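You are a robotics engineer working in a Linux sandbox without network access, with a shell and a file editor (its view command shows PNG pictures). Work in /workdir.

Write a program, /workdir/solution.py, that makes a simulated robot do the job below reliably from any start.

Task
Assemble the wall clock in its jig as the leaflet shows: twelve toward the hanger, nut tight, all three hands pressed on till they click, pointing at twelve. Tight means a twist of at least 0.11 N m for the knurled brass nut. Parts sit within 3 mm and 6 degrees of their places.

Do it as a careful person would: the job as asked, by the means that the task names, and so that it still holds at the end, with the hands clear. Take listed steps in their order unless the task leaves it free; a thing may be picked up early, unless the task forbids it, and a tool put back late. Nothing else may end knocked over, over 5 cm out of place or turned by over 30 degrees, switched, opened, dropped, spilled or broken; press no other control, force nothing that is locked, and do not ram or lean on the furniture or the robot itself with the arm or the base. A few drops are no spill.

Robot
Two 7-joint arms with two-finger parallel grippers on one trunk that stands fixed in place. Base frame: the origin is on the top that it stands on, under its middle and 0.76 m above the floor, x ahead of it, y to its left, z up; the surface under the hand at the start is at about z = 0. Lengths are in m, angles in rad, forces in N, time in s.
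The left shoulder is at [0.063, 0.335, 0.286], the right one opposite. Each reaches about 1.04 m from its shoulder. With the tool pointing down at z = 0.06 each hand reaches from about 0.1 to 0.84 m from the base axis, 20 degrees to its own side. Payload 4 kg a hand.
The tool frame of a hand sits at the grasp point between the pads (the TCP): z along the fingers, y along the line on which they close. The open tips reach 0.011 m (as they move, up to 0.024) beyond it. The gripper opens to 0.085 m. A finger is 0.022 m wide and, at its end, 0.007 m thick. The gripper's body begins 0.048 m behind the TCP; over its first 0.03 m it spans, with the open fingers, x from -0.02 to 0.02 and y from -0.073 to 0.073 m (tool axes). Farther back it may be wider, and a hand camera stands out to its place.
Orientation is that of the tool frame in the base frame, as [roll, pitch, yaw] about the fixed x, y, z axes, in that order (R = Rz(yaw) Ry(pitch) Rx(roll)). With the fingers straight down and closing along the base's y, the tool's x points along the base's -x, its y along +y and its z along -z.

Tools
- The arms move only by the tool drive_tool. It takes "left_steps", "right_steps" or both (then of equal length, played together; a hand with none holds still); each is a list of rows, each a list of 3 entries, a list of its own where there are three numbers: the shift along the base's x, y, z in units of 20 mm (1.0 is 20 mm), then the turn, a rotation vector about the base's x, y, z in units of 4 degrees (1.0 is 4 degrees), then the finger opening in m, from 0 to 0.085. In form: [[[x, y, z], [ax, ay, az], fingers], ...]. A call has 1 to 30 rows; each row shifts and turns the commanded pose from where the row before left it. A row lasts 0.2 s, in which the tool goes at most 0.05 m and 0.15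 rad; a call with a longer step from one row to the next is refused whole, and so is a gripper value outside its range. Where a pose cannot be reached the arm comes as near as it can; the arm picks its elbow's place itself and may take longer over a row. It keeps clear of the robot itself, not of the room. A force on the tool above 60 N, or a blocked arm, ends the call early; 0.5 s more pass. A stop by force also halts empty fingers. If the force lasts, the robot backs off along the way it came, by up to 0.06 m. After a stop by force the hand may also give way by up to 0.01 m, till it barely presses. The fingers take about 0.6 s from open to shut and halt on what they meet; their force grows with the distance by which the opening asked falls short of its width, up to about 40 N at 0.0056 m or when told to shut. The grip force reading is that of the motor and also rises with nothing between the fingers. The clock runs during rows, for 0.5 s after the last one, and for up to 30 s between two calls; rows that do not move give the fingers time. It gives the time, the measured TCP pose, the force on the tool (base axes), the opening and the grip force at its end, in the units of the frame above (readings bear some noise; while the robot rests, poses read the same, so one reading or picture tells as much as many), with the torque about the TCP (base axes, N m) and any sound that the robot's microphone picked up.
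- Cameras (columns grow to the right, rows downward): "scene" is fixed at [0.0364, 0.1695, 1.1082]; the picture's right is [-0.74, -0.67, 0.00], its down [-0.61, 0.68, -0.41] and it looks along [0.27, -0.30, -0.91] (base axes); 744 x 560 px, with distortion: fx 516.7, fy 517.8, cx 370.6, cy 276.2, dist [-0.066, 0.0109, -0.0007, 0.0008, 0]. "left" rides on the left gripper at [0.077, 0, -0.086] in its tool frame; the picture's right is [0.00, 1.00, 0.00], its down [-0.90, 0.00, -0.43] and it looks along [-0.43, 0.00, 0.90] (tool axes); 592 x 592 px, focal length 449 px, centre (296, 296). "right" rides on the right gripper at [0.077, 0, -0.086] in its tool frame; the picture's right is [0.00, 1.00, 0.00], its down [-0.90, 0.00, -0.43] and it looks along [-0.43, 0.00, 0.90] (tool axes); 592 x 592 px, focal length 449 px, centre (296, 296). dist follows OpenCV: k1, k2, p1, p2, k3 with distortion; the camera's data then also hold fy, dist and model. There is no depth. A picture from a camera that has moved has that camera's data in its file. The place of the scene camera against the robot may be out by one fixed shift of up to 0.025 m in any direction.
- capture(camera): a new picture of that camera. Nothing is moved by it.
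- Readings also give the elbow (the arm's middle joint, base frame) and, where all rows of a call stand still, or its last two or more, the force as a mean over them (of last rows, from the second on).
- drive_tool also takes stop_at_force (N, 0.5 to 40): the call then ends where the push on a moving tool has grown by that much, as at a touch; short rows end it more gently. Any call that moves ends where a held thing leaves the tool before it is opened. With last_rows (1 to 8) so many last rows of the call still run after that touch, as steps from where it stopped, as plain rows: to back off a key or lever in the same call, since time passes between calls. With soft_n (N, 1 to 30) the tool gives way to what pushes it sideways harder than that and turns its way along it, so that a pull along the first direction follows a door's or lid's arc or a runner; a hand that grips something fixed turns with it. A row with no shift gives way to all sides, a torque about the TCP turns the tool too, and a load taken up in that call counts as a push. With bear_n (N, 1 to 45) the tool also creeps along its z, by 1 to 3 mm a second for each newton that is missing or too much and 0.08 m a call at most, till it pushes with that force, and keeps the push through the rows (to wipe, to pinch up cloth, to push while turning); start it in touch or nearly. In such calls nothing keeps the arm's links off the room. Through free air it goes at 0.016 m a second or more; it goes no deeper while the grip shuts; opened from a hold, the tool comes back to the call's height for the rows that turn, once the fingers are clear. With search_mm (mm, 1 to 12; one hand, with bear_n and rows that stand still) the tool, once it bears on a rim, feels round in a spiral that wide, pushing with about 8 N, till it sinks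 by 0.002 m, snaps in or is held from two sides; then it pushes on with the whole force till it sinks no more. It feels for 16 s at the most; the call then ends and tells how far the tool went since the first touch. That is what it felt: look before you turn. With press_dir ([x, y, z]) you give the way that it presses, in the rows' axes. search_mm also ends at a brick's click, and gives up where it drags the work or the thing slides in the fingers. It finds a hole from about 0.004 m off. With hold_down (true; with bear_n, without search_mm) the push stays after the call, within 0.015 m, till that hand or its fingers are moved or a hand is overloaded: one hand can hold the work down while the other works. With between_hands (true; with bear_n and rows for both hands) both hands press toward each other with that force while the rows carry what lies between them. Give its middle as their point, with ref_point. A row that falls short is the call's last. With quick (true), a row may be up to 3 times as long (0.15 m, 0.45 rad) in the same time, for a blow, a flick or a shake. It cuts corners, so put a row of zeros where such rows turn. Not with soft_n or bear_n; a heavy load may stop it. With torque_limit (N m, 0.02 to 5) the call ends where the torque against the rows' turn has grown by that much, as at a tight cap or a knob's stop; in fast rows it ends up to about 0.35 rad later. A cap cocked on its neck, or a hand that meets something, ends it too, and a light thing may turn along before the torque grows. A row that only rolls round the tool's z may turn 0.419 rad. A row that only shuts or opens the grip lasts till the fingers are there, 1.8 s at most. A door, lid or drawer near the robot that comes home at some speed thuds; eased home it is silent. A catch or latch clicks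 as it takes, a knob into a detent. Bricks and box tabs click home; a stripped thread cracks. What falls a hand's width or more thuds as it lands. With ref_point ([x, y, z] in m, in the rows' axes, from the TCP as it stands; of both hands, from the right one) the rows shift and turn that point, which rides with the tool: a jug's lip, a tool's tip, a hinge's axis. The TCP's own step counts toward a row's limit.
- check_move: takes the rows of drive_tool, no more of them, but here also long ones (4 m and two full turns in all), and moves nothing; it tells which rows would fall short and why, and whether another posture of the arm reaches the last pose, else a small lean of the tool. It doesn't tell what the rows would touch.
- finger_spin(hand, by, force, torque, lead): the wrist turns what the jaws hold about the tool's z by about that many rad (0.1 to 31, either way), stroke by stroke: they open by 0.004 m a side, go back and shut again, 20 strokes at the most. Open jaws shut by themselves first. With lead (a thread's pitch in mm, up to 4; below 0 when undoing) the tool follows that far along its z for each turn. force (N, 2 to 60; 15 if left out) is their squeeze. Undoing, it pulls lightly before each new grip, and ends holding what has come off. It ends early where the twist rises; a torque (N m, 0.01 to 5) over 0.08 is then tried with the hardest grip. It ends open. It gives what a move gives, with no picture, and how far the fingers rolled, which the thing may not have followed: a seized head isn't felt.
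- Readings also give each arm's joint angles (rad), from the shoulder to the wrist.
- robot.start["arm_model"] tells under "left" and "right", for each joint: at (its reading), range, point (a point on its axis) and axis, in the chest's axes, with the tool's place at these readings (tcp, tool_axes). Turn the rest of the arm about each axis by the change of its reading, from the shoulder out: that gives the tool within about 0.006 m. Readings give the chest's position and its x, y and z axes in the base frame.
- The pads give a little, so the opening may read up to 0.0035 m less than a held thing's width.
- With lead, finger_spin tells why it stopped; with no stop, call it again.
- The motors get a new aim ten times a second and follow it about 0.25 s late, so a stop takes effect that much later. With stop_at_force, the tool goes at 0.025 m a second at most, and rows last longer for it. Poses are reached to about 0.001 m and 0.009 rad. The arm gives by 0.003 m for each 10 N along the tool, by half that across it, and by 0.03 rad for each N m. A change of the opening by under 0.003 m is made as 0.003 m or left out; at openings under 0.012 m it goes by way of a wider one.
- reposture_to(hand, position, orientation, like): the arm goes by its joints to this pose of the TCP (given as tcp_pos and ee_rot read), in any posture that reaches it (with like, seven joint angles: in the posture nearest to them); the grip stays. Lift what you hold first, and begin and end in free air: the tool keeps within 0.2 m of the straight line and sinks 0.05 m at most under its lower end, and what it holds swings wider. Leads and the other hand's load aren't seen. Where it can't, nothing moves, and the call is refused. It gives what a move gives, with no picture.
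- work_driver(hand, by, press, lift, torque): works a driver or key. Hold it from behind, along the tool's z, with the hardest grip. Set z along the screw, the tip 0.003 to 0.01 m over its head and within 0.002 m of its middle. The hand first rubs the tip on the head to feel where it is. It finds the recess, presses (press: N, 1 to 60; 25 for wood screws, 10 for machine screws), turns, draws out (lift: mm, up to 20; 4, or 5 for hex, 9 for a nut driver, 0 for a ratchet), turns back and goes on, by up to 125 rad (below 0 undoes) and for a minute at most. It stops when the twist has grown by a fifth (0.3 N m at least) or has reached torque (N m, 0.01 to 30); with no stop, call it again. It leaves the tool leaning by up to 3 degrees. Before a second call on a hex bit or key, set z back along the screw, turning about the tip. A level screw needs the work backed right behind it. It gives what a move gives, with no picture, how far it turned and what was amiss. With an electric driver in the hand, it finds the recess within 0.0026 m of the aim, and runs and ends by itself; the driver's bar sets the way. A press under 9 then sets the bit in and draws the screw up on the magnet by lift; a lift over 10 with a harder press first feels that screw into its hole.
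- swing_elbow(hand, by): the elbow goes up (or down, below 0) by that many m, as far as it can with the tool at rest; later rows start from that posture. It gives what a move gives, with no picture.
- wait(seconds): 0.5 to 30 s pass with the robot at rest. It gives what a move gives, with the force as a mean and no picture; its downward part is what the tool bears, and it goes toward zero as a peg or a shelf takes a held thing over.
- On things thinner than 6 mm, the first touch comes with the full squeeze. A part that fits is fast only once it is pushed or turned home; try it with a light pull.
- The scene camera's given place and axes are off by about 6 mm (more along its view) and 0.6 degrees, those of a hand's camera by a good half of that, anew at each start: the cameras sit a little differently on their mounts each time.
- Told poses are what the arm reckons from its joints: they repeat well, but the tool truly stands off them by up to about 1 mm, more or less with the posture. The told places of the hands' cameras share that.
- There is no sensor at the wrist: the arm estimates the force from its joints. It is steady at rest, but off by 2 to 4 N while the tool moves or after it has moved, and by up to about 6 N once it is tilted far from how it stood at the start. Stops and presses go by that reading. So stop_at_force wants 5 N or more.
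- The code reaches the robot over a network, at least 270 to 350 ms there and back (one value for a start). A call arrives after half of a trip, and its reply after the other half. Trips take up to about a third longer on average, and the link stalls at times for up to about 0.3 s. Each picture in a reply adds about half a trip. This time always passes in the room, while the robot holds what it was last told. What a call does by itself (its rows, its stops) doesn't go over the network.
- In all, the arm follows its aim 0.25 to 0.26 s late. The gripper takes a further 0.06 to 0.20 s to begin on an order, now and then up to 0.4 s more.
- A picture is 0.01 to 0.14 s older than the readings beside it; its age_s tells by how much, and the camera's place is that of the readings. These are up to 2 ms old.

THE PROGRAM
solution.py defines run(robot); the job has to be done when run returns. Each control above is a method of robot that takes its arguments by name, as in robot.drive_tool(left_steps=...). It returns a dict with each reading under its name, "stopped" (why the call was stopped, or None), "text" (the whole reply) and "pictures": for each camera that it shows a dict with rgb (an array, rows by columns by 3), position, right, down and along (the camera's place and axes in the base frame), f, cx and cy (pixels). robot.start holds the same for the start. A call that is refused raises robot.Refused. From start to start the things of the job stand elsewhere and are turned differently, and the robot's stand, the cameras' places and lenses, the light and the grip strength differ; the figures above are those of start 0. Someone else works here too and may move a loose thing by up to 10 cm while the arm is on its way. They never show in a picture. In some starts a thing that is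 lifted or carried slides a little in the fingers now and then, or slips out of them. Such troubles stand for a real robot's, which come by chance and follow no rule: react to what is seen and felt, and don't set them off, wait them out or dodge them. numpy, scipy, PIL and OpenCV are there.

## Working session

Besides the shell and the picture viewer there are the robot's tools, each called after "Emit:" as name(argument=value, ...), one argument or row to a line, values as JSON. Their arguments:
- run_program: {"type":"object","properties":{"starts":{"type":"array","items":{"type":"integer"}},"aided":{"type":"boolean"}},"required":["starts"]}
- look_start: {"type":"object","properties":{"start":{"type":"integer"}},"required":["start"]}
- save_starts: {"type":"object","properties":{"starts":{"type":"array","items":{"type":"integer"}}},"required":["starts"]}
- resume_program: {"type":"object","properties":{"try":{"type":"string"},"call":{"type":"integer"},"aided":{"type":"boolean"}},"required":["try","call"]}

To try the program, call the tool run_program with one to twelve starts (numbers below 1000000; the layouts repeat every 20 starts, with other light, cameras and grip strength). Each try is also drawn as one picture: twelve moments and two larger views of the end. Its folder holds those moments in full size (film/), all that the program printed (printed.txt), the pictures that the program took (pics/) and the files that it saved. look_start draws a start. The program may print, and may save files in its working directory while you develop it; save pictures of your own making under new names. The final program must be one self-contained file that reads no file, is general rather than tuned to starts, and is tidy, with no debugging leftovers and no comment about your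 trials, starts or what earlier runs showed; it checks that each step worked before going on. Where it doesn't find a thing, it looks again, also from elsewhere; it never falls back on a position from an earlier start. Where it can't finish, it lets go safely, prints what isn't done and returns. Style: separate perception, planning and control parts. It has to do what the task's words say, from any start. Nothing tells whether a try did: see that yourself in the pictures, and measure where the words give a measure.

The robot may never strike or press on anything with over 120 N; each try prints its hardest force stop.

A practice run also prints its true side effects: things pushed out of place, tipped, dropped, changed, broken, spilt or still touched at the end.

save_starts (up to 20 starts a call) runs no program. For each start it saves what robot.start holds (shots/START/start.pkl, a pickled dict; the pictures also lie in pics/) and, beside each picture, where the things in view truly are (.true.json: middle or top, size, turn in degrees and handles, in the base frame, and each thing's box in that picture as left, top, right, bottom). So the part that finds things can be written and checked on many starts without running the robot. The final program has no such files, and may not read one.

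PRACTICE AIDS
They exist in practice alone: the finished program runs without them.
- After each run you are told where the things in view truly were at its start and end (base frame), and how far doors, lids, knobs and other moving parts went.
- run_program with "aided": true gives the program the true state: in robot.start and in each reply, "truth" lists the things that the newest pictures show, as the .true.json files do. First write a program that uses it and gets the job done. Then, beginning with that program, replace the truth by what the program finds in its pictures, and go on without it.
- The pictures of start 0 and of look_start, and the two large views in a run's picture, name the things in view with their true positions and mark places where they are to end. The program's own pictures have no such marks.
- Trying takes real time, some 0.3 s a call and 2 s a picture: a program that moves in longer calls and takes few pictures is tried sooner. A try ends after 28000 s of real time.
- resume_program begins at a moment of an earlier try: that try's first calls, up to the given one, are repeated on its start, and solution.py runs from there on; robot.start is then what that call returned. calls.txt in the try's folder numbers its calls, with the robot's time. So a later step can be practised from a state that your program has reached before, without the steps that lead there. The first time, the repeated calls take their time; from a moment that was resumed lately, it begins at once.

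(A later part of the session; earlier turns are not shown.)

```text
truly, at the start (base frame, m): rubber gasket middle [0.357, -0.055, 0.054], turned -90.0 degrees; berry clock dial middle [0.305, 0.28, 0.057], turned -55.0 degrees; steel washer middle [0.357, -0.12, 0.053], turned -90.0 degrees; knurled brass nut middle [0.357, -0.182, 0.054], turned -90.0 degrees; hour hand middle [0.26, -0.055, 0.057], turned -90.0 degrees; minute hand middle [0.271, -0.119, 0.057], turned -90.0 degrees; second hand middle [0.271, -0.182, 0.058], turned -90.0 degrees; leaflet middle [0.63, -0.165, 0.373], turned -90.0 degrees; drying box door middle [0.501, -0.126, 0.127], turned to 0.0 degrees (shut 0.0, open 110.0); clock movement middle [0.318, 0.08, 0.066], turned -90.0 degrees; drying box knob middle [0.494, -0.304, 0.08], turned to -35.0 degrees (shut -35.0, open 35.0); drying box plug middle [0.42, -0.498, 0.16], turned 180.0 degrees; press screw middle [0.72, 0.269, 0.203], turned to 0.0 degrees (shut 0.0, open 1620.0); clock work board middle [0.305, 0.08, 0.03], turned -90.0 degrees; press ram middle [0.72, 0.25, 0.101], slid to 0.0 (shut 0.0, open 0.036); press plate middle [0.72, 0.25, 0.069], slid to -0.0 (shut 0.0, open 0.014)
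truly, at the end (base frame, m): berry clock dial middle [0.305, 0.08, 0.067], turned -88.0 degrees; steel washer middle [0.305, 0.08, 0.066], turned -93.0 degrees; knurled brass nut middle [0.305, 0.08, 0.071], turned -112.0 degrees; hour hand middle [0.261, -0.055, 0.057], turned -90.0 degrees; minute hand middle [0.277, 0.139, 0.072], turned 78.0 degrees; second hand middle [0.271, -0.182, 0.058], turned -90.0 degrees; clock movement middle [0.318, 0.08, 0.066], turned -89.0 degrees; clock work board middle [0.305, 0.08, 0.03], turned -90.0 degrees; drying box door middle [0.501, -0.126, 0.127], turned to 0.0 degrees (shut 0.0, open 110.0); leaflet middle [0.63, -0.165, 0.373], turned -90.0 degrees; drying box knob middle [0.494, -0.304, 0.08], turned to -35.0 degrees (shut -35.0, open 35.0); mixing cup middle [0.432, 0.458, 0.035], turned -90.0 degrees
truly, parts that move: drying box door turns from 0 (shut) to 110 (open) degrees: 0 at the start, 0 to 0 on the way, 0 at the end; drying box knob turns from -35 (shut) to 35 (open) degrees: -35 at the start, -35 to -35 on the way, -35 at the end; press screw turns from 0 (shut) to 1620 (open) degrees: 0 at the start, 0 to 0 on the way, 0 at the end; press ram slides from 0 (shut) to 36 (open) mm: 0 at the start, 0 to 0 on the way, 0 at the end; press plate slides from 0 (shut) to 14 (open) mm: -0 at the start, -0 to -0 on the way, -0 at the end
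Traceback (most recent call last):
  File "solution.py", line 2123, in run
    try: _run(_Spy(robot))
         ~~~~^^^^^^^^^^^^^
  File "solution.py", line 2005, in run
    assembler.assemble()
    ~~~~~~~~~~~~~~~~~~^^
  File "solution.py", line 2094, in _lab
    t0=_CTX['clock']; n=_regain(s,part,14,vary); _say('RESULT',part.name,n,'t %.0f'%(_CTX['clock']-t0),'dial',_tr(DIAL))
                        ~~~~~~~^^^^^^^^^^^^^^^^
  File "solution.py", line 2060, in _regain
    if upset: s.recover(); s.check_jig()
                           ~~~~~~~~~~~^^
  File "solution.py", line 1903, in check_jig
    dial = self.eyes.find_tipped_dial() if self.scene.mounted(DIAL) else None
           ~~~~~~~~~~~~~~~~~~~~~~~~~~^^
  File "solution.py", line 2045, in new
    r=old(*a,**k)
  File "solution.py", line 1413, in find_tipped_dial
    views = [self.look_at(seat[:3, 3], 230, bearing, 20) for bearing in (90, 0)]
             ~~~~~~~~~~~~^^^^^^^^^^^^^^^^^^^^^^^^^^^^^^^
  File "solution.py", line 1351, in look_at
    return self.look()
           ~~~~~~~~~^^
  File "solution.py", line 1335, in look
    return self.arm.photograph(self.camera, self.scene and self.scene.poses.get(DIAL))
           ~~~~~~~~~~~~~~~~~~~^^^^^^^^^^^^^^^^^^^^^^^^^^^^^^^^^^^^^^^^^^^^^^^^^^^^^^^^
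  File "solution.py", line 1236, in photograph
    picture = self.robot.capture(camera="left")["pictures"]["left"]
              ~~~~~~~~~~~~~~~~~~^^^^^^^^^^^^^^^
  File "solution.py", line 2030, in f
    if _CTX['clock']>_LIMIT[0] or time.process_time()>_LIMIT[1]: raise RuntimeError('out of time')
                                                                 ^^^^^^^^^^^^^^^^^^^^^^^^^^^^^^^^^
RuntimeError: out of time
```

```bash
cd /workdir; ls runs | grep 045; for d in runs/045_start*; do echo "== $d"; grep -E "PINCH|RESULT|TIPPED|RIGHTED|DROP|drag" $d/dbg.txt | cut -c1-170 | head -40; done
```

```text
045_start845
045_start850
045_start851
045_start852
045_start853
045_start854
045_start855
045_start856
045_start857
045_start858
045_start859
045_start860
== runs/045_start845
[175 c93 p29] DROP washer r 31  TRUE [327. 108.] z65 h126 t0
[199 c102 p33]  drag (array([326.1, 105.3,  91.8]), 120, array([-8.5,  8.5,  0. ]))
[263 c124 p40]  drag (array([325.4, 104.1,  92.4]), 150, array([-8.5,  8.5,  0. ]))
[331 c146 p47]  drag (array([325.4, 104.1,  92.4]), 150, array([-8.5,  8.5,  0. ]))
[397 c168 p54]  drag (array([330.5, 106.9,  92.5]), 30, array([-4.6, 11.1,  0. ]))
[452 c190 p61]  drag (array([324. , 103.1,  92. ]), 150, array([-4.6, 11.1,  0. ]))
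[538 c220 p69] PINCH FAIL dial r 23 out 1 pitch 18 press 2.5 f 10.8 dz -2.1 w 0.0
[587 c242 p78]  drag (array([326.5, 106.1,  92.3]), 150, array([-8.5,  8.5,  0. ]))
[650 c264 p85]  drag (array([323.6, 105.3,  92.4]), 150, array([-4.6, 11.1,  0. ]))
[714 c286 p92]  drag (array([322.2, 109.9,  91.8]), 120, array([-12.,   0.,   0.]))
[778 c308 p99]  drag (array([322.1, 110. ,  92.3]), 120, array([-12.,   0.,   0.]))
[863 c338 p107] PINCH GOT dial r 23 out 6 pitch 8 press 2.5 f 6.5 dz -3.5 w 22.1
[867 c341 p108] RESULT washer 11 t 692 dial  TRUE [304. 131.] z60 h2 t0
[875 c345 p109] DROP washer r 48  TRUE [257. 135.] z65 h34 t0
[897 c354 p113]  drag (array([259. , 129.4,  92. ]), 30, array([ 33.3, -13.8,   0. ]))
[948 c376 p120]  drag (array([274.5, 126. ,  91.8]), 150, array([12.,  0.,  0.]))
[1005 c398 p127]  drag (array([274.5, 126.2,  92.1]), 150, array([12.,  0.,  0.]))
[1060 c420 p134]  drag (array([272.8, 124.9,  92.1]), 150, array([12.,  0.,  0.]))
[1117 c442 p141]  drag (array([272.9, 124.8,  92.2]), 150, array([12.,  0.,  0.]))
[1176 c464 p148]  drag (array([274.4, 126.1,  92.5]), 150, array([12.,  0.,  0.]))
[1232 c486 p155]  drag (array([274.9, 126.1,  92.1]), 150, array([12.,  0.,  0.]))
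[1288 c508 p162]  drag (array([274.9, 126.2,  91.9]), 150, array([12.,  0.,  0.]))
[1344 c530 p169]  drag (array([273.3, 124.4,  91.6]), 150, array([12.,  0.,  0.]))
== runs/045_start850
[541 c171 p43] TIPPED  TRUE [305.  83.] z49 h1 t13
[616 c202 p54] RIGHTED  TRUE [305.  79.] z60 h0 t0
[644 c218 p58] DROP hour hand r 57  TRUE [298.2  22.9] z61 h67 t6
[719 c235 p64] RESULT hour hand 1 t 74 dial  TRUE [305.  79.] z60 h0 t0
[724 c239 p65] DROP hour hand r 58  TRUE [331.8  27.4] z61 h46 t6
[754 c248 p69]  drag (array([331.6,  33.2,  96. ]), 120, array([ 0., 24.,  0.]))
[840 c270 p76]  drag (array([333.8,  37.7,  95.8]), 30, array([-4.6, 11.1,  0. ]))
[935 c300 p85] RESULT hour hand 3 t 210 dial  TRUE [305.  80.] z60 h0 t0
[941 c304 p86] DROP hour hand r 69  TRUE [387.3 130.2] z40 h-101 t180
[1027 c327 p95] RESULT hour hand 1 t 86 dial  TRUE [302.  80.] z53 h0 t8
[1033 c331 p96] DROP hour hand r 65  TRUE [361.5  69.6] z38 h-2 t84
== runs/045_start851
[173 c90 p28] DROP washer r 48  TRUE [348. 111.] z65 h143 t0
[198 c99 p32]  drag (array([351.1, 110. ,  92.2]), 30, array([-33.9,  33.9,   0. ]))
[278 c128 p40] PINCH FAIL dial r 23 out 2 pitch 18 press 1.0 f 6.0 dz -2.3 w 0.0
[312 c147 p45] PINCH GOT dial r 23 out 2 pitch 18 press 2.5 f 2.8 dz -3.4 w 22.1
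[316 c150 p46] RESULT washer 3 t 143 dial  TRUE [304. 129.] z60 h7 t0
[346 c162 p50]  drag (array([348.4, 108.1,  91.1]), 60, array([-48.,   0.,   0.]))
[407 c184 p57]  drag (array([345. , 113. ,  91.4]), 90, array([-36.,   0.,   0.]))
[492 c214 p65] PINCH FAIL dial r 17 out -1 pitch 18 press 2.5 f 6.0 dz -1.6 w 0.0
[533 c232 p70] PINCH FAIL dial r 18 out -1 pitch 18 press 1.0 f 5.3 dz -2.4 w 0.0
[585 c253 p75] PINCH GOT dial r 19 out -3 pitch 18 press 1.0 f 5.0 dz -1.7 w 22.1
[589 c256 p76] RESULT washer 5 t 266 dial  TRUE [304. 131.] z60 h5 t0
[595 c260 p77] DROP washer r 33  TRUE [290. 101.] z65 h-163 t0
[619 c269 p81]  drag (array([290.5,  94.8,  92.3]), 0, array([ 0., 24.,  0.]))
[674 c291 p88]  drag (array([290.4,  95.4,  91.8]), 60, array([ 0., 24.,  0.]))
[735 c313 p95]  drag (array([294.9, 102.7,  92.3]), 60, array([ 4.6, 11.1,  0. ]))
[815 c343 p103] PINCH FAIL dial r 24 out 5 pitch 8 press 2.5 f 5.1 dz -1.5 w 0.0
[837 c354 p107]  drag (array([297.8, 100.7,  91.5]), 90, array([ 0., 12.,  0.]))
[905 c383 p115] PINCH FAIL dial r 16 out 2 pitch 18 press 1.0 f 2.3 dz -0.9 w 0.0
[938 c402 p120] PINCH GOT dial r 18 out 6 pitch 8 press 2.5 f 8.1 dz -2.2 w 22.1
[941 c405 p121] RESULT washer 7 t 346 dial  TRUE [305. 131.] z60 h7 t0
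[947 c409 p122] DROP washer r 50  TRUE [343. 100.] z65 h168 t0
[967 c418 p126]  drag (array([343.1,  97.3,  91.7]), 150, array([-33.3,  13.8,   0. ]))
[1025 c440 p133]  drag (array([338.3, 106.9,  91.3]), 150, array([-17.,  17.,   0.]))
[1083 c462 p140]  drag (array([333.9, 111.7,  92. ]), 0, array([-13.8,  33.3,   0. ]))
[1148 c491 p148] PINCH FAIL dial r 20 out -5 pitch 8 press 1.0 f 2.2 dz -2.2 w 0.0
[1184 c512 p153] PINCH FAIL dial r 20 out 4 pitch 13 press 2.5 f 6.7 dz -2.1 w 0.0
[1219 c533 p158] PINCH GOT dial r 21 out -4 pitch 13 press 1.0 f 6.7 dz -1.4 w 22.1
[1223 c536 p159] RESULT washer 7 t 276 dial  TRUE [304. 129.] z60 h13 t0
[1231 c540 p160] DROP washer r 41  TRUE [344. 137.] z65 h-55 t0
[1253 c549 p164]  drag (array([346.3, 136.6,  91.9]), 30, array([-24.,   0.,   0.]))
[1318 c579 p172] PINCH FAIL dial r 22 out -3 pitch 13 press 2.5 f 5.1 dz -3.1 w 0.0
== runs/045_start852
[547 c175 p45] TIPPED  TRUE [254.  80.] z60 h-1 t0
[563 c182 p48] RIGHTED  TRUE [254.  80.] z60 h-1 t0
[656 c214 p57] RESULT minute hand 1 t 68 dial  TRUE [254.  80.] z60 h-1 t0
[665 c218 p58] DROP minute hand r 55  TRUE [224.8 132. ] z62 h-75 t90
[738 c235 p64] RESULT minute hand 1 t 72 dial  TRUE [254.  80.] z60 h-1 t0
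[745 c239 p65] DROP minute hand r 68  TRUE [291.9  39.5] z66 h44 t79
[805 c256 p71] RESULT minute hand 1 t 60 dial  TRUE [255.  80.] z60 h-1 t0
[812 c260 p72] DROP minute hand r 69  TRUE [117.2  98.2] z-3 h-17 t90
[934 c287 p84]  drag (array([140.3,  96.2,  31.8]), 150, array([-22.2,   9.2,   0. ]))
== runs/045_start853
[535 c169 p43] TIPPED  TRUE [306.  31.] z60 h0 t0
[551 c176 p46] RIGHTED  TRUE [306.  31.] z60 h0 t0
[581 c192 p50] DROP hour hand r 55  TRUE [251.   42.9] z61 h24 t6
[695 c231 p64]  drag (array([255.2,  41. ,  95.7]), 150, array([22.2,  9.2,  0. ]))
[805 c261 p73] RESULT hour hand 4 t 224 dial  TRUE [306.  31.] z60 h0 t0
[812 c265 p74] DROP hour hand r 69  TRUE [355.   40.6] z65 h110 t180
[839 c274 p78]  drag (array([356.7,  42.1,  95.4]), 120, array([-11.1,   4.6,   0. ]))
[940 c304 p87] RESULT hour hand 2 t 127 dial  TRUE [305.  31.] z60 h1 t0
[947 c308 p88] DROP hour hand r 68  TRUE [243.    1.7] z73 h125 t179
[1005 c325 p94] RESULT hour hand 1 t 58 dial  TRUE [305.  31.] z60 h1 t0
[1011 c329 p95] DROP hour hand r 64  TRUE [303.3  86.7] z65 h81 t155
[1064 c346 p101] RESULT hour hand 1 t 53 dial  TRUE [305.  31.] z60 h1 t0
[1072 c350 p102] DROP hour hand r 55  TRUE [311.5 -24.1] z65 h-177 t180
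[1099 c359 p106]  drag (array([313.2, -21.4,  94.9]), 90, array([ 0., 12.,  0.]))
[1192 c389 p115] RESULT hour hand 2 t 120 dial  TRUE [305.  31.] z60 h1 t0
[1199 c393 p116] DROP hour hand r 54  TRUE [261.4  59.7] z64 h98 t160
[1299 c432 p130]  drag (array([264.9,  57.6,  99.4]), 120, array([12.,  0.,  0.]))
== runs/045_start854
[173 c88 p28] DROP washer r 50  TRUE [206. 146.] z65 h134 t0
[204 c98 p32]  drag (array([208.4, 149.1,  91.9]), 90, array([48.,  0.,  0.]))
[268 c120 p39]  drag (array([213.6, 151. ,  91.5]), 120, array([36.,  0.,  0.]))
[360 c149 p47] PINCH FAIL dial r 17 out 6 pitch 8 press 1.0 f 3.7 dz -1.8 w 0.0
[397 c167 p52] PINCH FAIL dial r 18 out 2 pitch 18 press 1.0 f 3.7 dz -2.1 w 0.0
[435 c185 p57] PINCH GOT dial r 18 out 1 pitch 18 press 1.0 f 4.6 dz -2.3 w 21.6
[482 c207 p65]  drag (array([227.5, 146. ,  91.8]), 150, array([ 8.5, -8.5,  0. ]))
[568 c237 p73] PINCH GOT dial r 19 out 6 pitch 8 press 2.5 f 3.3 dz -1.9 w 22.0
[572 c240 p74] RESULT washer 7 t 399 dial  TRUE [256. 129.] z60 h-1 t0
[579 c244 p75] DROP washer r 49  TRUE [217. 161.] z65 h52 t0
[602 c253 p79]  drag (array([215.6, 161.9,  92. ]), 120, array([ 33.3, -13.8,   0. ]))
[665 c275 p86]  drag (array([229.3, 159.7,  92.1]), 60, array([22.2, -9.2,  0. ]))
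[748 c304 p94] PINCH FAIL dial r 21 out 2 pitch 18 press 1.0 f -0.4 dz -0.3 w 0.0
[798 c327 p103]  drag (array([228.8, 178.4,  91.9]), 120, array([ 13.8, -33.3,   0. ]))
[865 c349 p110]  drag (array([232.7, 167.4,  92.2]), 120, array([  9.2, -22.2,   0. ]))
[924 c371 p117]  drag (array([232.8, 167.4,  92. ]), 120, array([  9.2, -22.2,   0. ]))
[980 c393 p124]  drag (array([234.6, 167.8,  91.7]), 120, array([  9.2, -22.2,   0. ]))
[1035 c415 p131]  drag (array([232.8, 166.4,  92.2]), 120, array([  9.2, -22.2,   0. ]))
[1091 c437 p138]  drag (array([236.9, 149.4,  92.2]), 150, array([ -0., -12.,   0.]))
[1166 c466 p146] PINCH FAIL dial r 23 out 4 pitch 13 press 1.0 f 0.9 dz -0.7 w 0.0
[1212 c489 p155]  drag (array([244.5, 158. ,  92.1]), 120, array([ -0., -12.,   0.]))
[1267 c511 p162]  drag (array([246.6, 162.1,  92. ]), 60, array([  4.6, -11.1,   0. ]))
[1331 c540 p170] PINCH FAIL dial r 17 out 4 pitch 13 press 1.0 f 2.4 dz -2.2 w 0.0
== runs/045_start855
[213 c105 p31] DROP washer r 22  TRUE [328. 105.] z65 h25 t0
[236 c114 p35]  drag (array([326.3, 100. ,  92.4]), 120, array([-22.2,   9.2,   0. ]))
[325 c143 p43] PINCH FAIL dial r 17 out -4 pitch 13 press 1.0 f 5.6 dz -2.4 w 7.2
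[363 c161 p48] PINCH FAIL dial r 19 out 6 pitch 8 press 1.0 f 3.8 dz -2.6 w 0.0
[413 c182 p53] PINCH FAIL dial r 19 out -7 pitch 8 press 1.0 f 3.5 dz -2.5 w 7.2
[487 c212 p63] PINCH GOT dial r 21 out 5 pitch 13 press 2.5 f 4.5 dz -3.3 w 21.9
[491 c215 p64] RESULT washer 5 t 278 dial  TRUE [304. 130.] z60 h10 t0
[499 c219 p65] DROP washer r 25  TRUE [293. 151.] z65 h-77 t0
[522 c228 p69]  drag (array([288.4, 149.8,  91.9]), 120, array([ -0., -12.,   0.]))
[605 c257 p77] PINCH GOT dial r 22 out -3 pitch 13 press 1.0 f 3.4 dz -2.0 w 21.9
[609 c260 p78] RESULT washer 2 t 109 dial  TRUE [306. 130.] z60 h10 t0
[617 c264 p79] DROP washer r 53  TRUE [275. 174.] z65 h173 t0
[639 c273 p83]  drag (array([277.3, 173.6,  91.6]), 120, array([ 25.5, -25.5,   0. ]))
[707 c295 p90]  drag (array([272.6, 171.3,  91.8]), 120, array([ 13.8, -33.3,   0. ]))
[774 c317 p97]  drag (array([272.5, 171.1,  92.2]), 120, array([ 13.8, -33.3,   0. ]))
[842 c339 p104]  drag (array([283.3, 158.7,  91.6]), 120, array([22.2, -9.2,  0. ]))
[905 c361 p111]  drag (array([285. , 159.9,  91.9]), 60, array([22.2, -9.2,  0. ]))
[975 c391 p119] PINCH GOT dial r 22 out 4 pitch 13 press 2.5 f 8.6 dz -2.1 w 21.9
[978 c394 p120] RESULT washer 6 t 362 dial  TRUE [306. 129.] z60 h10 t0
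[983 c398 p121] DROP washer r 32  TRUE [285. 155.] z65 h166 t0
[1005 c407 p125]  drag (array([281.1, 157.2,  91.8]), 90, array([22.2, -9.2,  0. ]))
[1059 c429 p132]  drag (array([284.5, 159.1,  92. ]), 60, array([22.2, -9.2,  0. ]))
[1112 c451 p139]  drag (array([281.1, 158. ,  91.7]), 120, array([22.2, -9.2,  0. ]))
[1187 c480 p147] PINCH GOT dial r 19 out 4 pitch 13 press 1.0 f 6.7 dz -2.2 w 21.9
[1191 c483 p148] RESULT washer 4 t 208 dial  TRUE [306. 129.] z60 h9 t0
[1197 c487 p149] DROP washer r 48  TRUE [341. 164.] z65 h-139 t0
[1221 c496 p153]  drag (array([338.4, 162.6,  92.5]), 120, array([-44.3, -18.4,   0. ]))
[1279 c518 p160]  drag (array([338.3, 162.6,  92.3]), 120, array([-44.3, -18.4,   0. ]))
[1336 c540 p167]  drag (array([338.3, 162.7,  92.3]), 120, array([-44.3, -18.4,   0. ]))
== runs/045_start856
[553 c177 p45] TIPPED  TRUE [259. 130.] z51 h-1 t11
[604 c196 p52] RIGHTED  TRUE [255. 130.] z60 h-1 t0
[636 c212 p56] DROP second hand r 53  TRUE [238.1  78.1] z65 h78 t7
[713 c229 p62] RESULT second hand 1 t 77 dial  TRUE [255. 130.] z60 h-1 t0
[720 c233 p63] DROP second hand r 67  TRUE [270.1 188.5] z64 h33 t18
[1033 c308 p89] RESULT second hand 1 t 313 dial  TRUE [255. 130.] z60 h-1 t0
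[1041 c312 p90] DROP second hand r 63  TRUE [263.6  70.1] z65 h146 t0
[1099 c333 p98] RESULT second hand 1 t 59 dial  TRUE [254. 130.] z60 h-1 t0
[1106 c337 p99] DROP second hand r 54  TRUE [218.8 171.3] z65 h60 t8
[1140 c350 p104]  drag None
[1195 c368 p111]  drag None
[1256 c387 p118]  drag None
[1318 c406 p125]  drag None
== runs/045_start857
[544 c172 p43] TIPPED  TRUE [254. 131.] z60 h1 t0
[560 c179 p46] RIGHTED  TRUE [254. 131.] z60 h1 t0
[586 c193 p50] DROP second hand r 59  TRUE [214.   87.5] z65 h88 t0
[733 c238 p67]  drag None
[840 c268 p78] RESULT second hand 4 t 254 dial  TRUE [254. 131.] z60 h1 t0
[849 c272 p79] DROP second hand r 66  TRUE [223.9 185.3] z37 h104 t40
[912 c290 p85] RESULT second hand 1 t 63 dial  TRUE [254. 131.] z60 h0 t0
[920 c294 p86] DROP second hand r 52  TRUE [309.6  83.8] z61 h159 t12
[978 c310 p92] RESULT second hand 1 t 58 dial  TRUE [255. 131.] z60 h0 t0
[985 c314 p93] DROP second hand r 69  TRUE [303.9 166.9] z61 h-102 t4
[1011 c323 p97]  drag None
[1071 c342 p104]  drag None
[1124 c360 p111]  drag None
[1179 c379 p118]  drag None
[1236 c397 p125]  drag None
[1296 c416 p132]  drag None
== runs/045_start858
[546 c173 p43] TIPPED  TRUE [255. 133.] z53 h0 t9
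[591 c192 p50] RIGHTED  TRUE [255. 130.] z60 h0 t0
[619 c208 p54] DROP hour hand r 66  TRUE [273.5  71.9] z64 h-3 t18
[834 c275 p78]  drag (array([275.2,  92.8,  97.5]), 150, array([-11.1,  -4.6,   0. ]))
[938 c305 p87] RESULT hour hand 4 t 319 dial  TRUE [255. 130.] z60 h-1 t0
[948 c309 p88] DROP hour hand r 57  TRUE [280.  182.9] z65 h156 t8
[976 c318 p92]  drag (array([276.5, 178.2,  97.3]), 60, array([-33.3, -13.8,   0. ]))
[1044 c340 p99]  drag (array([277.9, 178.8,  97.4]), 60, array([-33.3, -13.8,   0. ]))
[1111 c362 p106]  drag (array([274.5, 177.9,  96.4]), 60, array([ 13.8, -33.3,   0. ]))
[1176 c384 p113]  drag (array([274.5, 177.9,  96.4]), 60, array([ 13.8, -33.3,   0. ]))
[1243 c406 p120]  drag (array([274.5, 177.7,  96.4]), 60, array([ 13.8, -33.3,   0. ]))
[1311 c428 p127]  drag (array([274.6, 179.1,  96.6]), 150, array([-22.2,  -9.2,   0. ]))
== runs/045_start859
[177 c89 p28] DROP washer r 21  TRUE [267. 140.] z65 h15 t0
[218 c106 p33] PINCH GOT dial r 15 out 3 pitch 13 press 2.5 f 9.6 dz -1.6 w 21.6
[222 c109 p34] RESULT washer 1 t 46 dial  TRUE [256. 131.] z60 h3 t0
[228 c113 p35] DROP washer r 56  TRUE [299. 164.] z65 h19 t0
[274 c128 p42]  drag (array([291. , 165.7,  92.8]), 120, array([-44.3, -18.4,   0. ]))
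[340 c150 p49]  drag (array([297.1, 161.1,  92.7]), 30, array([-25.5, -25.5,   0. ]))
[397 c172 p56]  drag (array([281.8, 146.9,  92.6]), 150, array([ -9.2, -22.2,   0. ]))
[464 c194 p63]  drag (array([281.4, 147.2,  92.4]), 0, array([ -9.2, -22.2,   0. ]))
[519 c216 p70]  drag (array([281.4, 147.2,  92.6]), 150, array([ -9.2, -22.2,   0. ]))
[585 c238 p77]  drag (array([281.3, 147. ,  92.3]), 0, array([ -9.2, -22.2,   0. ]))
[640 c260 p84]  drag (array([276.2, 151.6,  92.3]), 60, array([-24.,   0.,   0.]))
[699 c282 p91]  drag (array([276.1, 151.8,  92. ]), 60, array([-24.,   0.,   0.]))
[781 c312 p99] PINCH GOT dial r 16 out -1 pitch 18 press 2.5 f 8.3 dz -3.2 w 21.9
[785 c315 p100] RESULT washer 9 t 557 dial  TRUE [254. 129.] z60 h4 t0
[791 c319 p101] DROP washer r 52  TRUE [258.  76.] z65 h61 t0
[816 c328 p105]  drag (array([255. ,  75.9,  92. ]), 90, array([ 0., 36.,  0.]))
[881 c350 p112]  drag (array([251.1,  98. ,  92.9]), 60, array([ 0., 12.,  0.]))
[934 c372 p119]  drag (array([256.6, 100. ,  92.6]), 150, array([ 4.6, 11.1,  0. ]))
[1009 c402 p127] PINCH FAIL dial r 17 out -1 pitch 18 press 2.5 f 7.4 dz -2.9 w 0.0
[1119 c453 p145] PINCH GOT dial r 20 out 3 pitch 13 press 2.5 f 8.0 dz -3.4 w 21.9
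[1123 c456 p146] RESULT washer 6 t 332 dial  TRUE [255. 131.] z60 h-4 t0
[1153 c469 p150]  drag (array([218.5, 148.6,  92.5]), 120, array([24.,  0.,  0.]))
[1211 c491 p157]  drag (array([218.7, 145.2,  92. ]), 150, array([24.,  0.,  0.]))
[1286 c520 p165] PINCH FAIL dial r 21 out 2 pitch 18 press 1.0 f 3.7 dz -1.2 w 0.0
== runs/045_start860
[690 c220 p50] TIPPED  TRUE [308.  80.] z52 h1 t10
[743 c239 p57] RIGHTED  TRUE [305.  80.] z60 h1 t0
[771 c253 p61] DROP minute hand r 67  TRUE [354.5  98.9] z65 h134 t180
[805 c262 p65]  drag (array([351.7, 100.1,  95.1]), 30, array([-12.,   0.,   0.]))
[916 c292 p74] RESULT minute hand 2 t 145 dial  TRUE [304.  80.] z60 h1 t0
[922 c296 p75] DROP minute hand r 68  TRUE [255.6  98.1] z65 h85 t8
[948 c305 p79]  drag (array([259.7, 100.4,  96.2]), 0, array([11.1, -4.6,  0. ]))
[1049 c335 p88] RESULT minute hand 2 t 127 dial  TRUE [305.  80.] z60 h1 t0
[1055 c339 p89] DROP minute hand r 53  TRUE [309.7 132.9] z65 h152 t9
[1128 c364 p98]  drag (array([306.5, 135.6,  96.9]), 60, array([ -4.6, -11.1,   0. ]))
[1179 c386 p105]  drag (array([303. , 133.9,  97.6]), 0, array([-17., -17.,   0.]))
[1245 c408 p112]  drag (array([303.2, 134.1,  97.7]), 0, array([-17., -17.,   0.]))
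[1311 c430 p119]  drag (array([302.8, 133.7,  97.5]), 0, array([-17., -17.,   0.]))
```

```bash
cd /workdir; cat dev/x_ondial.py; cat dev/hooks.py; cat dev/mk.sh; wc -l src/*.py
```

```text
def _regain(s,part,tries,before=None):
    upset=False
    for i in range(tries):
        try:
            if upset: s.recover(); s.check_jig()
            upset=False; s.arm.ease(); s.eyes.find(part)
            if before: before()
            s.take_hold(part); s.lift(); s.failed_grasps.clear(); s.review_hold()
            s.arm.follow([shift(z=8)@s.arm.aim],5); s.require_hold()
            return i+1
        except Setback as e:
            _say('>>',e); upset=True
    return 0
def _drop_at(s,r,a,height,spin):
    arm=s.arm; part=s.load.part
    b,lean=bearing_and_lean(arm.aim); tool=turn(z=spin-b)@arm.aim if part.kind=='ring' else tool_pose((0,0,0),spin)
    tool=shift(*(s.scene.movement[:3,3]+(r*np.cos(a),r*np.sin(a),25)-(tool@s.load.held)[:3,3]))@tool
    pts=np.r_[s.load.points(),gripper_points(s.load.width+10)]
    tool=shift(z=s.scene.relief().overlap(apply(tool,pts),2)+height)@tool
    s.carry(tool); s.let_go(); s.eyes.look(); _say('DROP',part.name,'r %.0f'%r,_tr(part))
def _lab(s):
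    global THIN_HOLD
    seed=int(abs(s.arm.robot.start['left_tcp_pos'][0])*1e5)+int(s.arm.robot.start['pictures']['left']['rgb'][:9,:9].sum())
    rng=np.random.default_rng(seed)
    arm=s.arm; s.helper.stow(); arm.go_home(); s.eyes.survey(); sc=s.scene
    washer=_KIND(seed)
    for part in PARTS[:2 if washer else 4]: s.fit_part(part)
    def vary():
        global THIN_HOLD
        THIN_HOLD=np.array([9.5,rng.choice([8,13,18])*DEGREE]); _CTX['press']=rng.choice([1,2.5])
    if not washer:
        a=rng.uniform(0,6.28); t=tool_pose(sc.movement[:3,3]+(60*np.cos(a),60*np.sin(a),25+finger_reach(0)),90*DEGREE)
        s.eyes.travel(shift(z=25)@t,0); arm.feel(shift(z=-9)@t,10); arm.follow([shift(z=40)@t],10); s.eyes.look(); _say('TIPPED',_tr(DIAL)); s.check_jig(); _say('RIGHTED',_tr(DIAL))
    part=WASHER if washer else [HOUR,MINUTE,SECOND][rng.integers(3)]
    _regain(s,part,5)
    while s.load:
        try: _drop_at(s,rng.uniform(20,57) if washer else rng.uniform(52,69),rng.uniform(0,6.28),2 if washer else rng.uniform(3,14),rng.uniform(0,3.14))
        except Setback as e: _say('drop',e); s.recover()
        t0=_CTX['clock']; n=_regain(s,part,14,vary); _say('RESULT',part.name,n,'t %.0f'%(_CTX['clock']-t0),'dial',_tr(DIAL))
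    s.done=PARTS
_grip=Arm.grip
def _g(s,opening):
    G=_CTX.get('grasp'); pinch=G is not None and G[0].by_touch and opening==0 and s.side=='left' and _CTX.get('touched')==len(_LOG)
    if pinch and _CTX.get('press',1)>1: s.drive([np.r_[0,0,1-_CTX['press'],0,0,0]])
    f=s.reply[s.side+'_force'][2]; z=s.pose[2,3]
    _grip(s,opening)
    if pinch:
        g,sc,pose=G; out=(g.tool-pose)[:2,3]@unit((pose-sc.movement)[:2,3])
        _say('PINCH','GOT' if s.width>18 else 'FAIL','dial' if sc.on_dial(pose) else 'board','r %.0f out %.0f pitch %.0f press %.1f f %.1f dz %.1f w %.1f'%(sc.off_centre(pose),out,np.degrees(np.linalg.norm(bearing_and_lean(g.tool)[1])),_CTX.get('press',1),f,z-g.tool[2,3],s.width))
Arm.grip=_g
_wrap(None,'plan_grasp',lambda r,sc,p,pose,*a:_CTX.update(grasp=r and (r,sc,pose)))
_wrap(Arm,'drive',lambda r,s,st,**k:len(st)==1 and st[0][2]==-1 and _CTX.update(touched=len(_LOG)))
Assembler.assemble=_lab
_LIMIT=[1350,900]; _KIND=lambda seed:seed%5<2
_wrap(Lookout,'survey',lambda r,s:_say('survey mov',_show(s.scene.movement),'board h%.2f'%np.degrees(heading(s.scene.board)),'datum %.2f'%s.arm.datum,'mount',(s.camera.mount-CAMERA_MOUNT)[:3,3],'off',np.mean(s.arm.offsets,0),'cast',s.camera.cast*100))
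_wrap(None,'calibrate',lambda r,*a:r[1]>0.1 and _say('calib %.3f'%r[1]))
_wrap(Lookout,'measure_shaft',lambda r,s:(_say('shaft %.2f %.2f'%tuple(s.scene.movement[:2,3])),s.scene.mounted(DIAL) and abs(s.scene.skew(DIAL)-_CTX.get('skew',9))>0.015 and (_CTX.update(skew=s.scene.skew(DIAL)),_say(' dial skew %.1f'%np.degrees(_CTX['skew']),_tr(DIAL)))))
_wrap(None,'plan_drag',lambda r,*a:_say(' drag',r and (r[0][:3,3],round(np.degrees(bearing_and_lean(r[0])[0])),r[1])))
_wrap(Lookout,'confirm',lambda r,s,p,pose,v:_say(' confirm',p.name,len(v),_show(r.pose)+' %.2f'%r.score,_tr(p)) if (r.score<0.45 or s.scene.on_shaft(r.pose) or len(v)>2) else None)
_wrap(Lookout,'inspect',lambda r,s,p,pl:_say(' inspect',p.name,_show(r[0].pose),'%.2f'%r[0].score,_tr(p)))
_wrap(Lookout,'check_held',lambda r,s,p,h,k:np.linalg.norm(step_between(h,r)*[1,1,1,20,20,20])>0.8 and _say(' held',p.name,step_between(h,r)[:3],np.degrees(step_between(h,r)[3:]),_tr(p)))
_wrap(None,'plan_grasp',lambda r,sc,p,*a:(not r or r.cost>0.5) and _say(' grasp',p.name,r and (r.tool[:3,3],np.degrees(np.hstack(bearing_and_lean(r.tool))),'cost %.1f open %.0f spare %.1f'%(r.cost,r.opening,r.spare),r.site,r.by_faces)))
_wrap(Arm,'feel',lambda r,s,g,f,*a:r>1 and _say('  feel',f,'short %.1f'%r,'F',s.reply['left_force']))
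_wrap(None,'plan_set_down',lambda r,sc,p,h,*a:r is not None and _say(' set down',_show(r@h),np.degrees(np.hstack(bearing_and_lean(r)))))
_wrap(Lookout,'find_tipped_dial',lambda r,s:r is not None and _say(' tipped',_show(r),_tr(DIAL)))
_run=run
def run(robot):
    try: _run(_Spy(robot))
    except Exception: traceback.print_exc(file=__import__('sys').stdout)
    _say('end cpu %.0f'%time.process_time())
    pickle.dump((dict(robot.start,pictures={}),_LOG),open('log.pkl','wb'))
#!/bin/bash
cd /workdir
if [ "$1" = final ]; then cat src/*.py > solution.py; else cat src/*.py dev/tail.py $@ dev/hooks.py > solution.py; fi
python -m py_compile solution.py && wc -l solution.py
   77 src/a_head.py
  237 src/b_things.py
  367 src/c_perception.py
  439 src/d_planning.py
  190 src/e_control.py
  703 src/f_job.py
 2013 total
```

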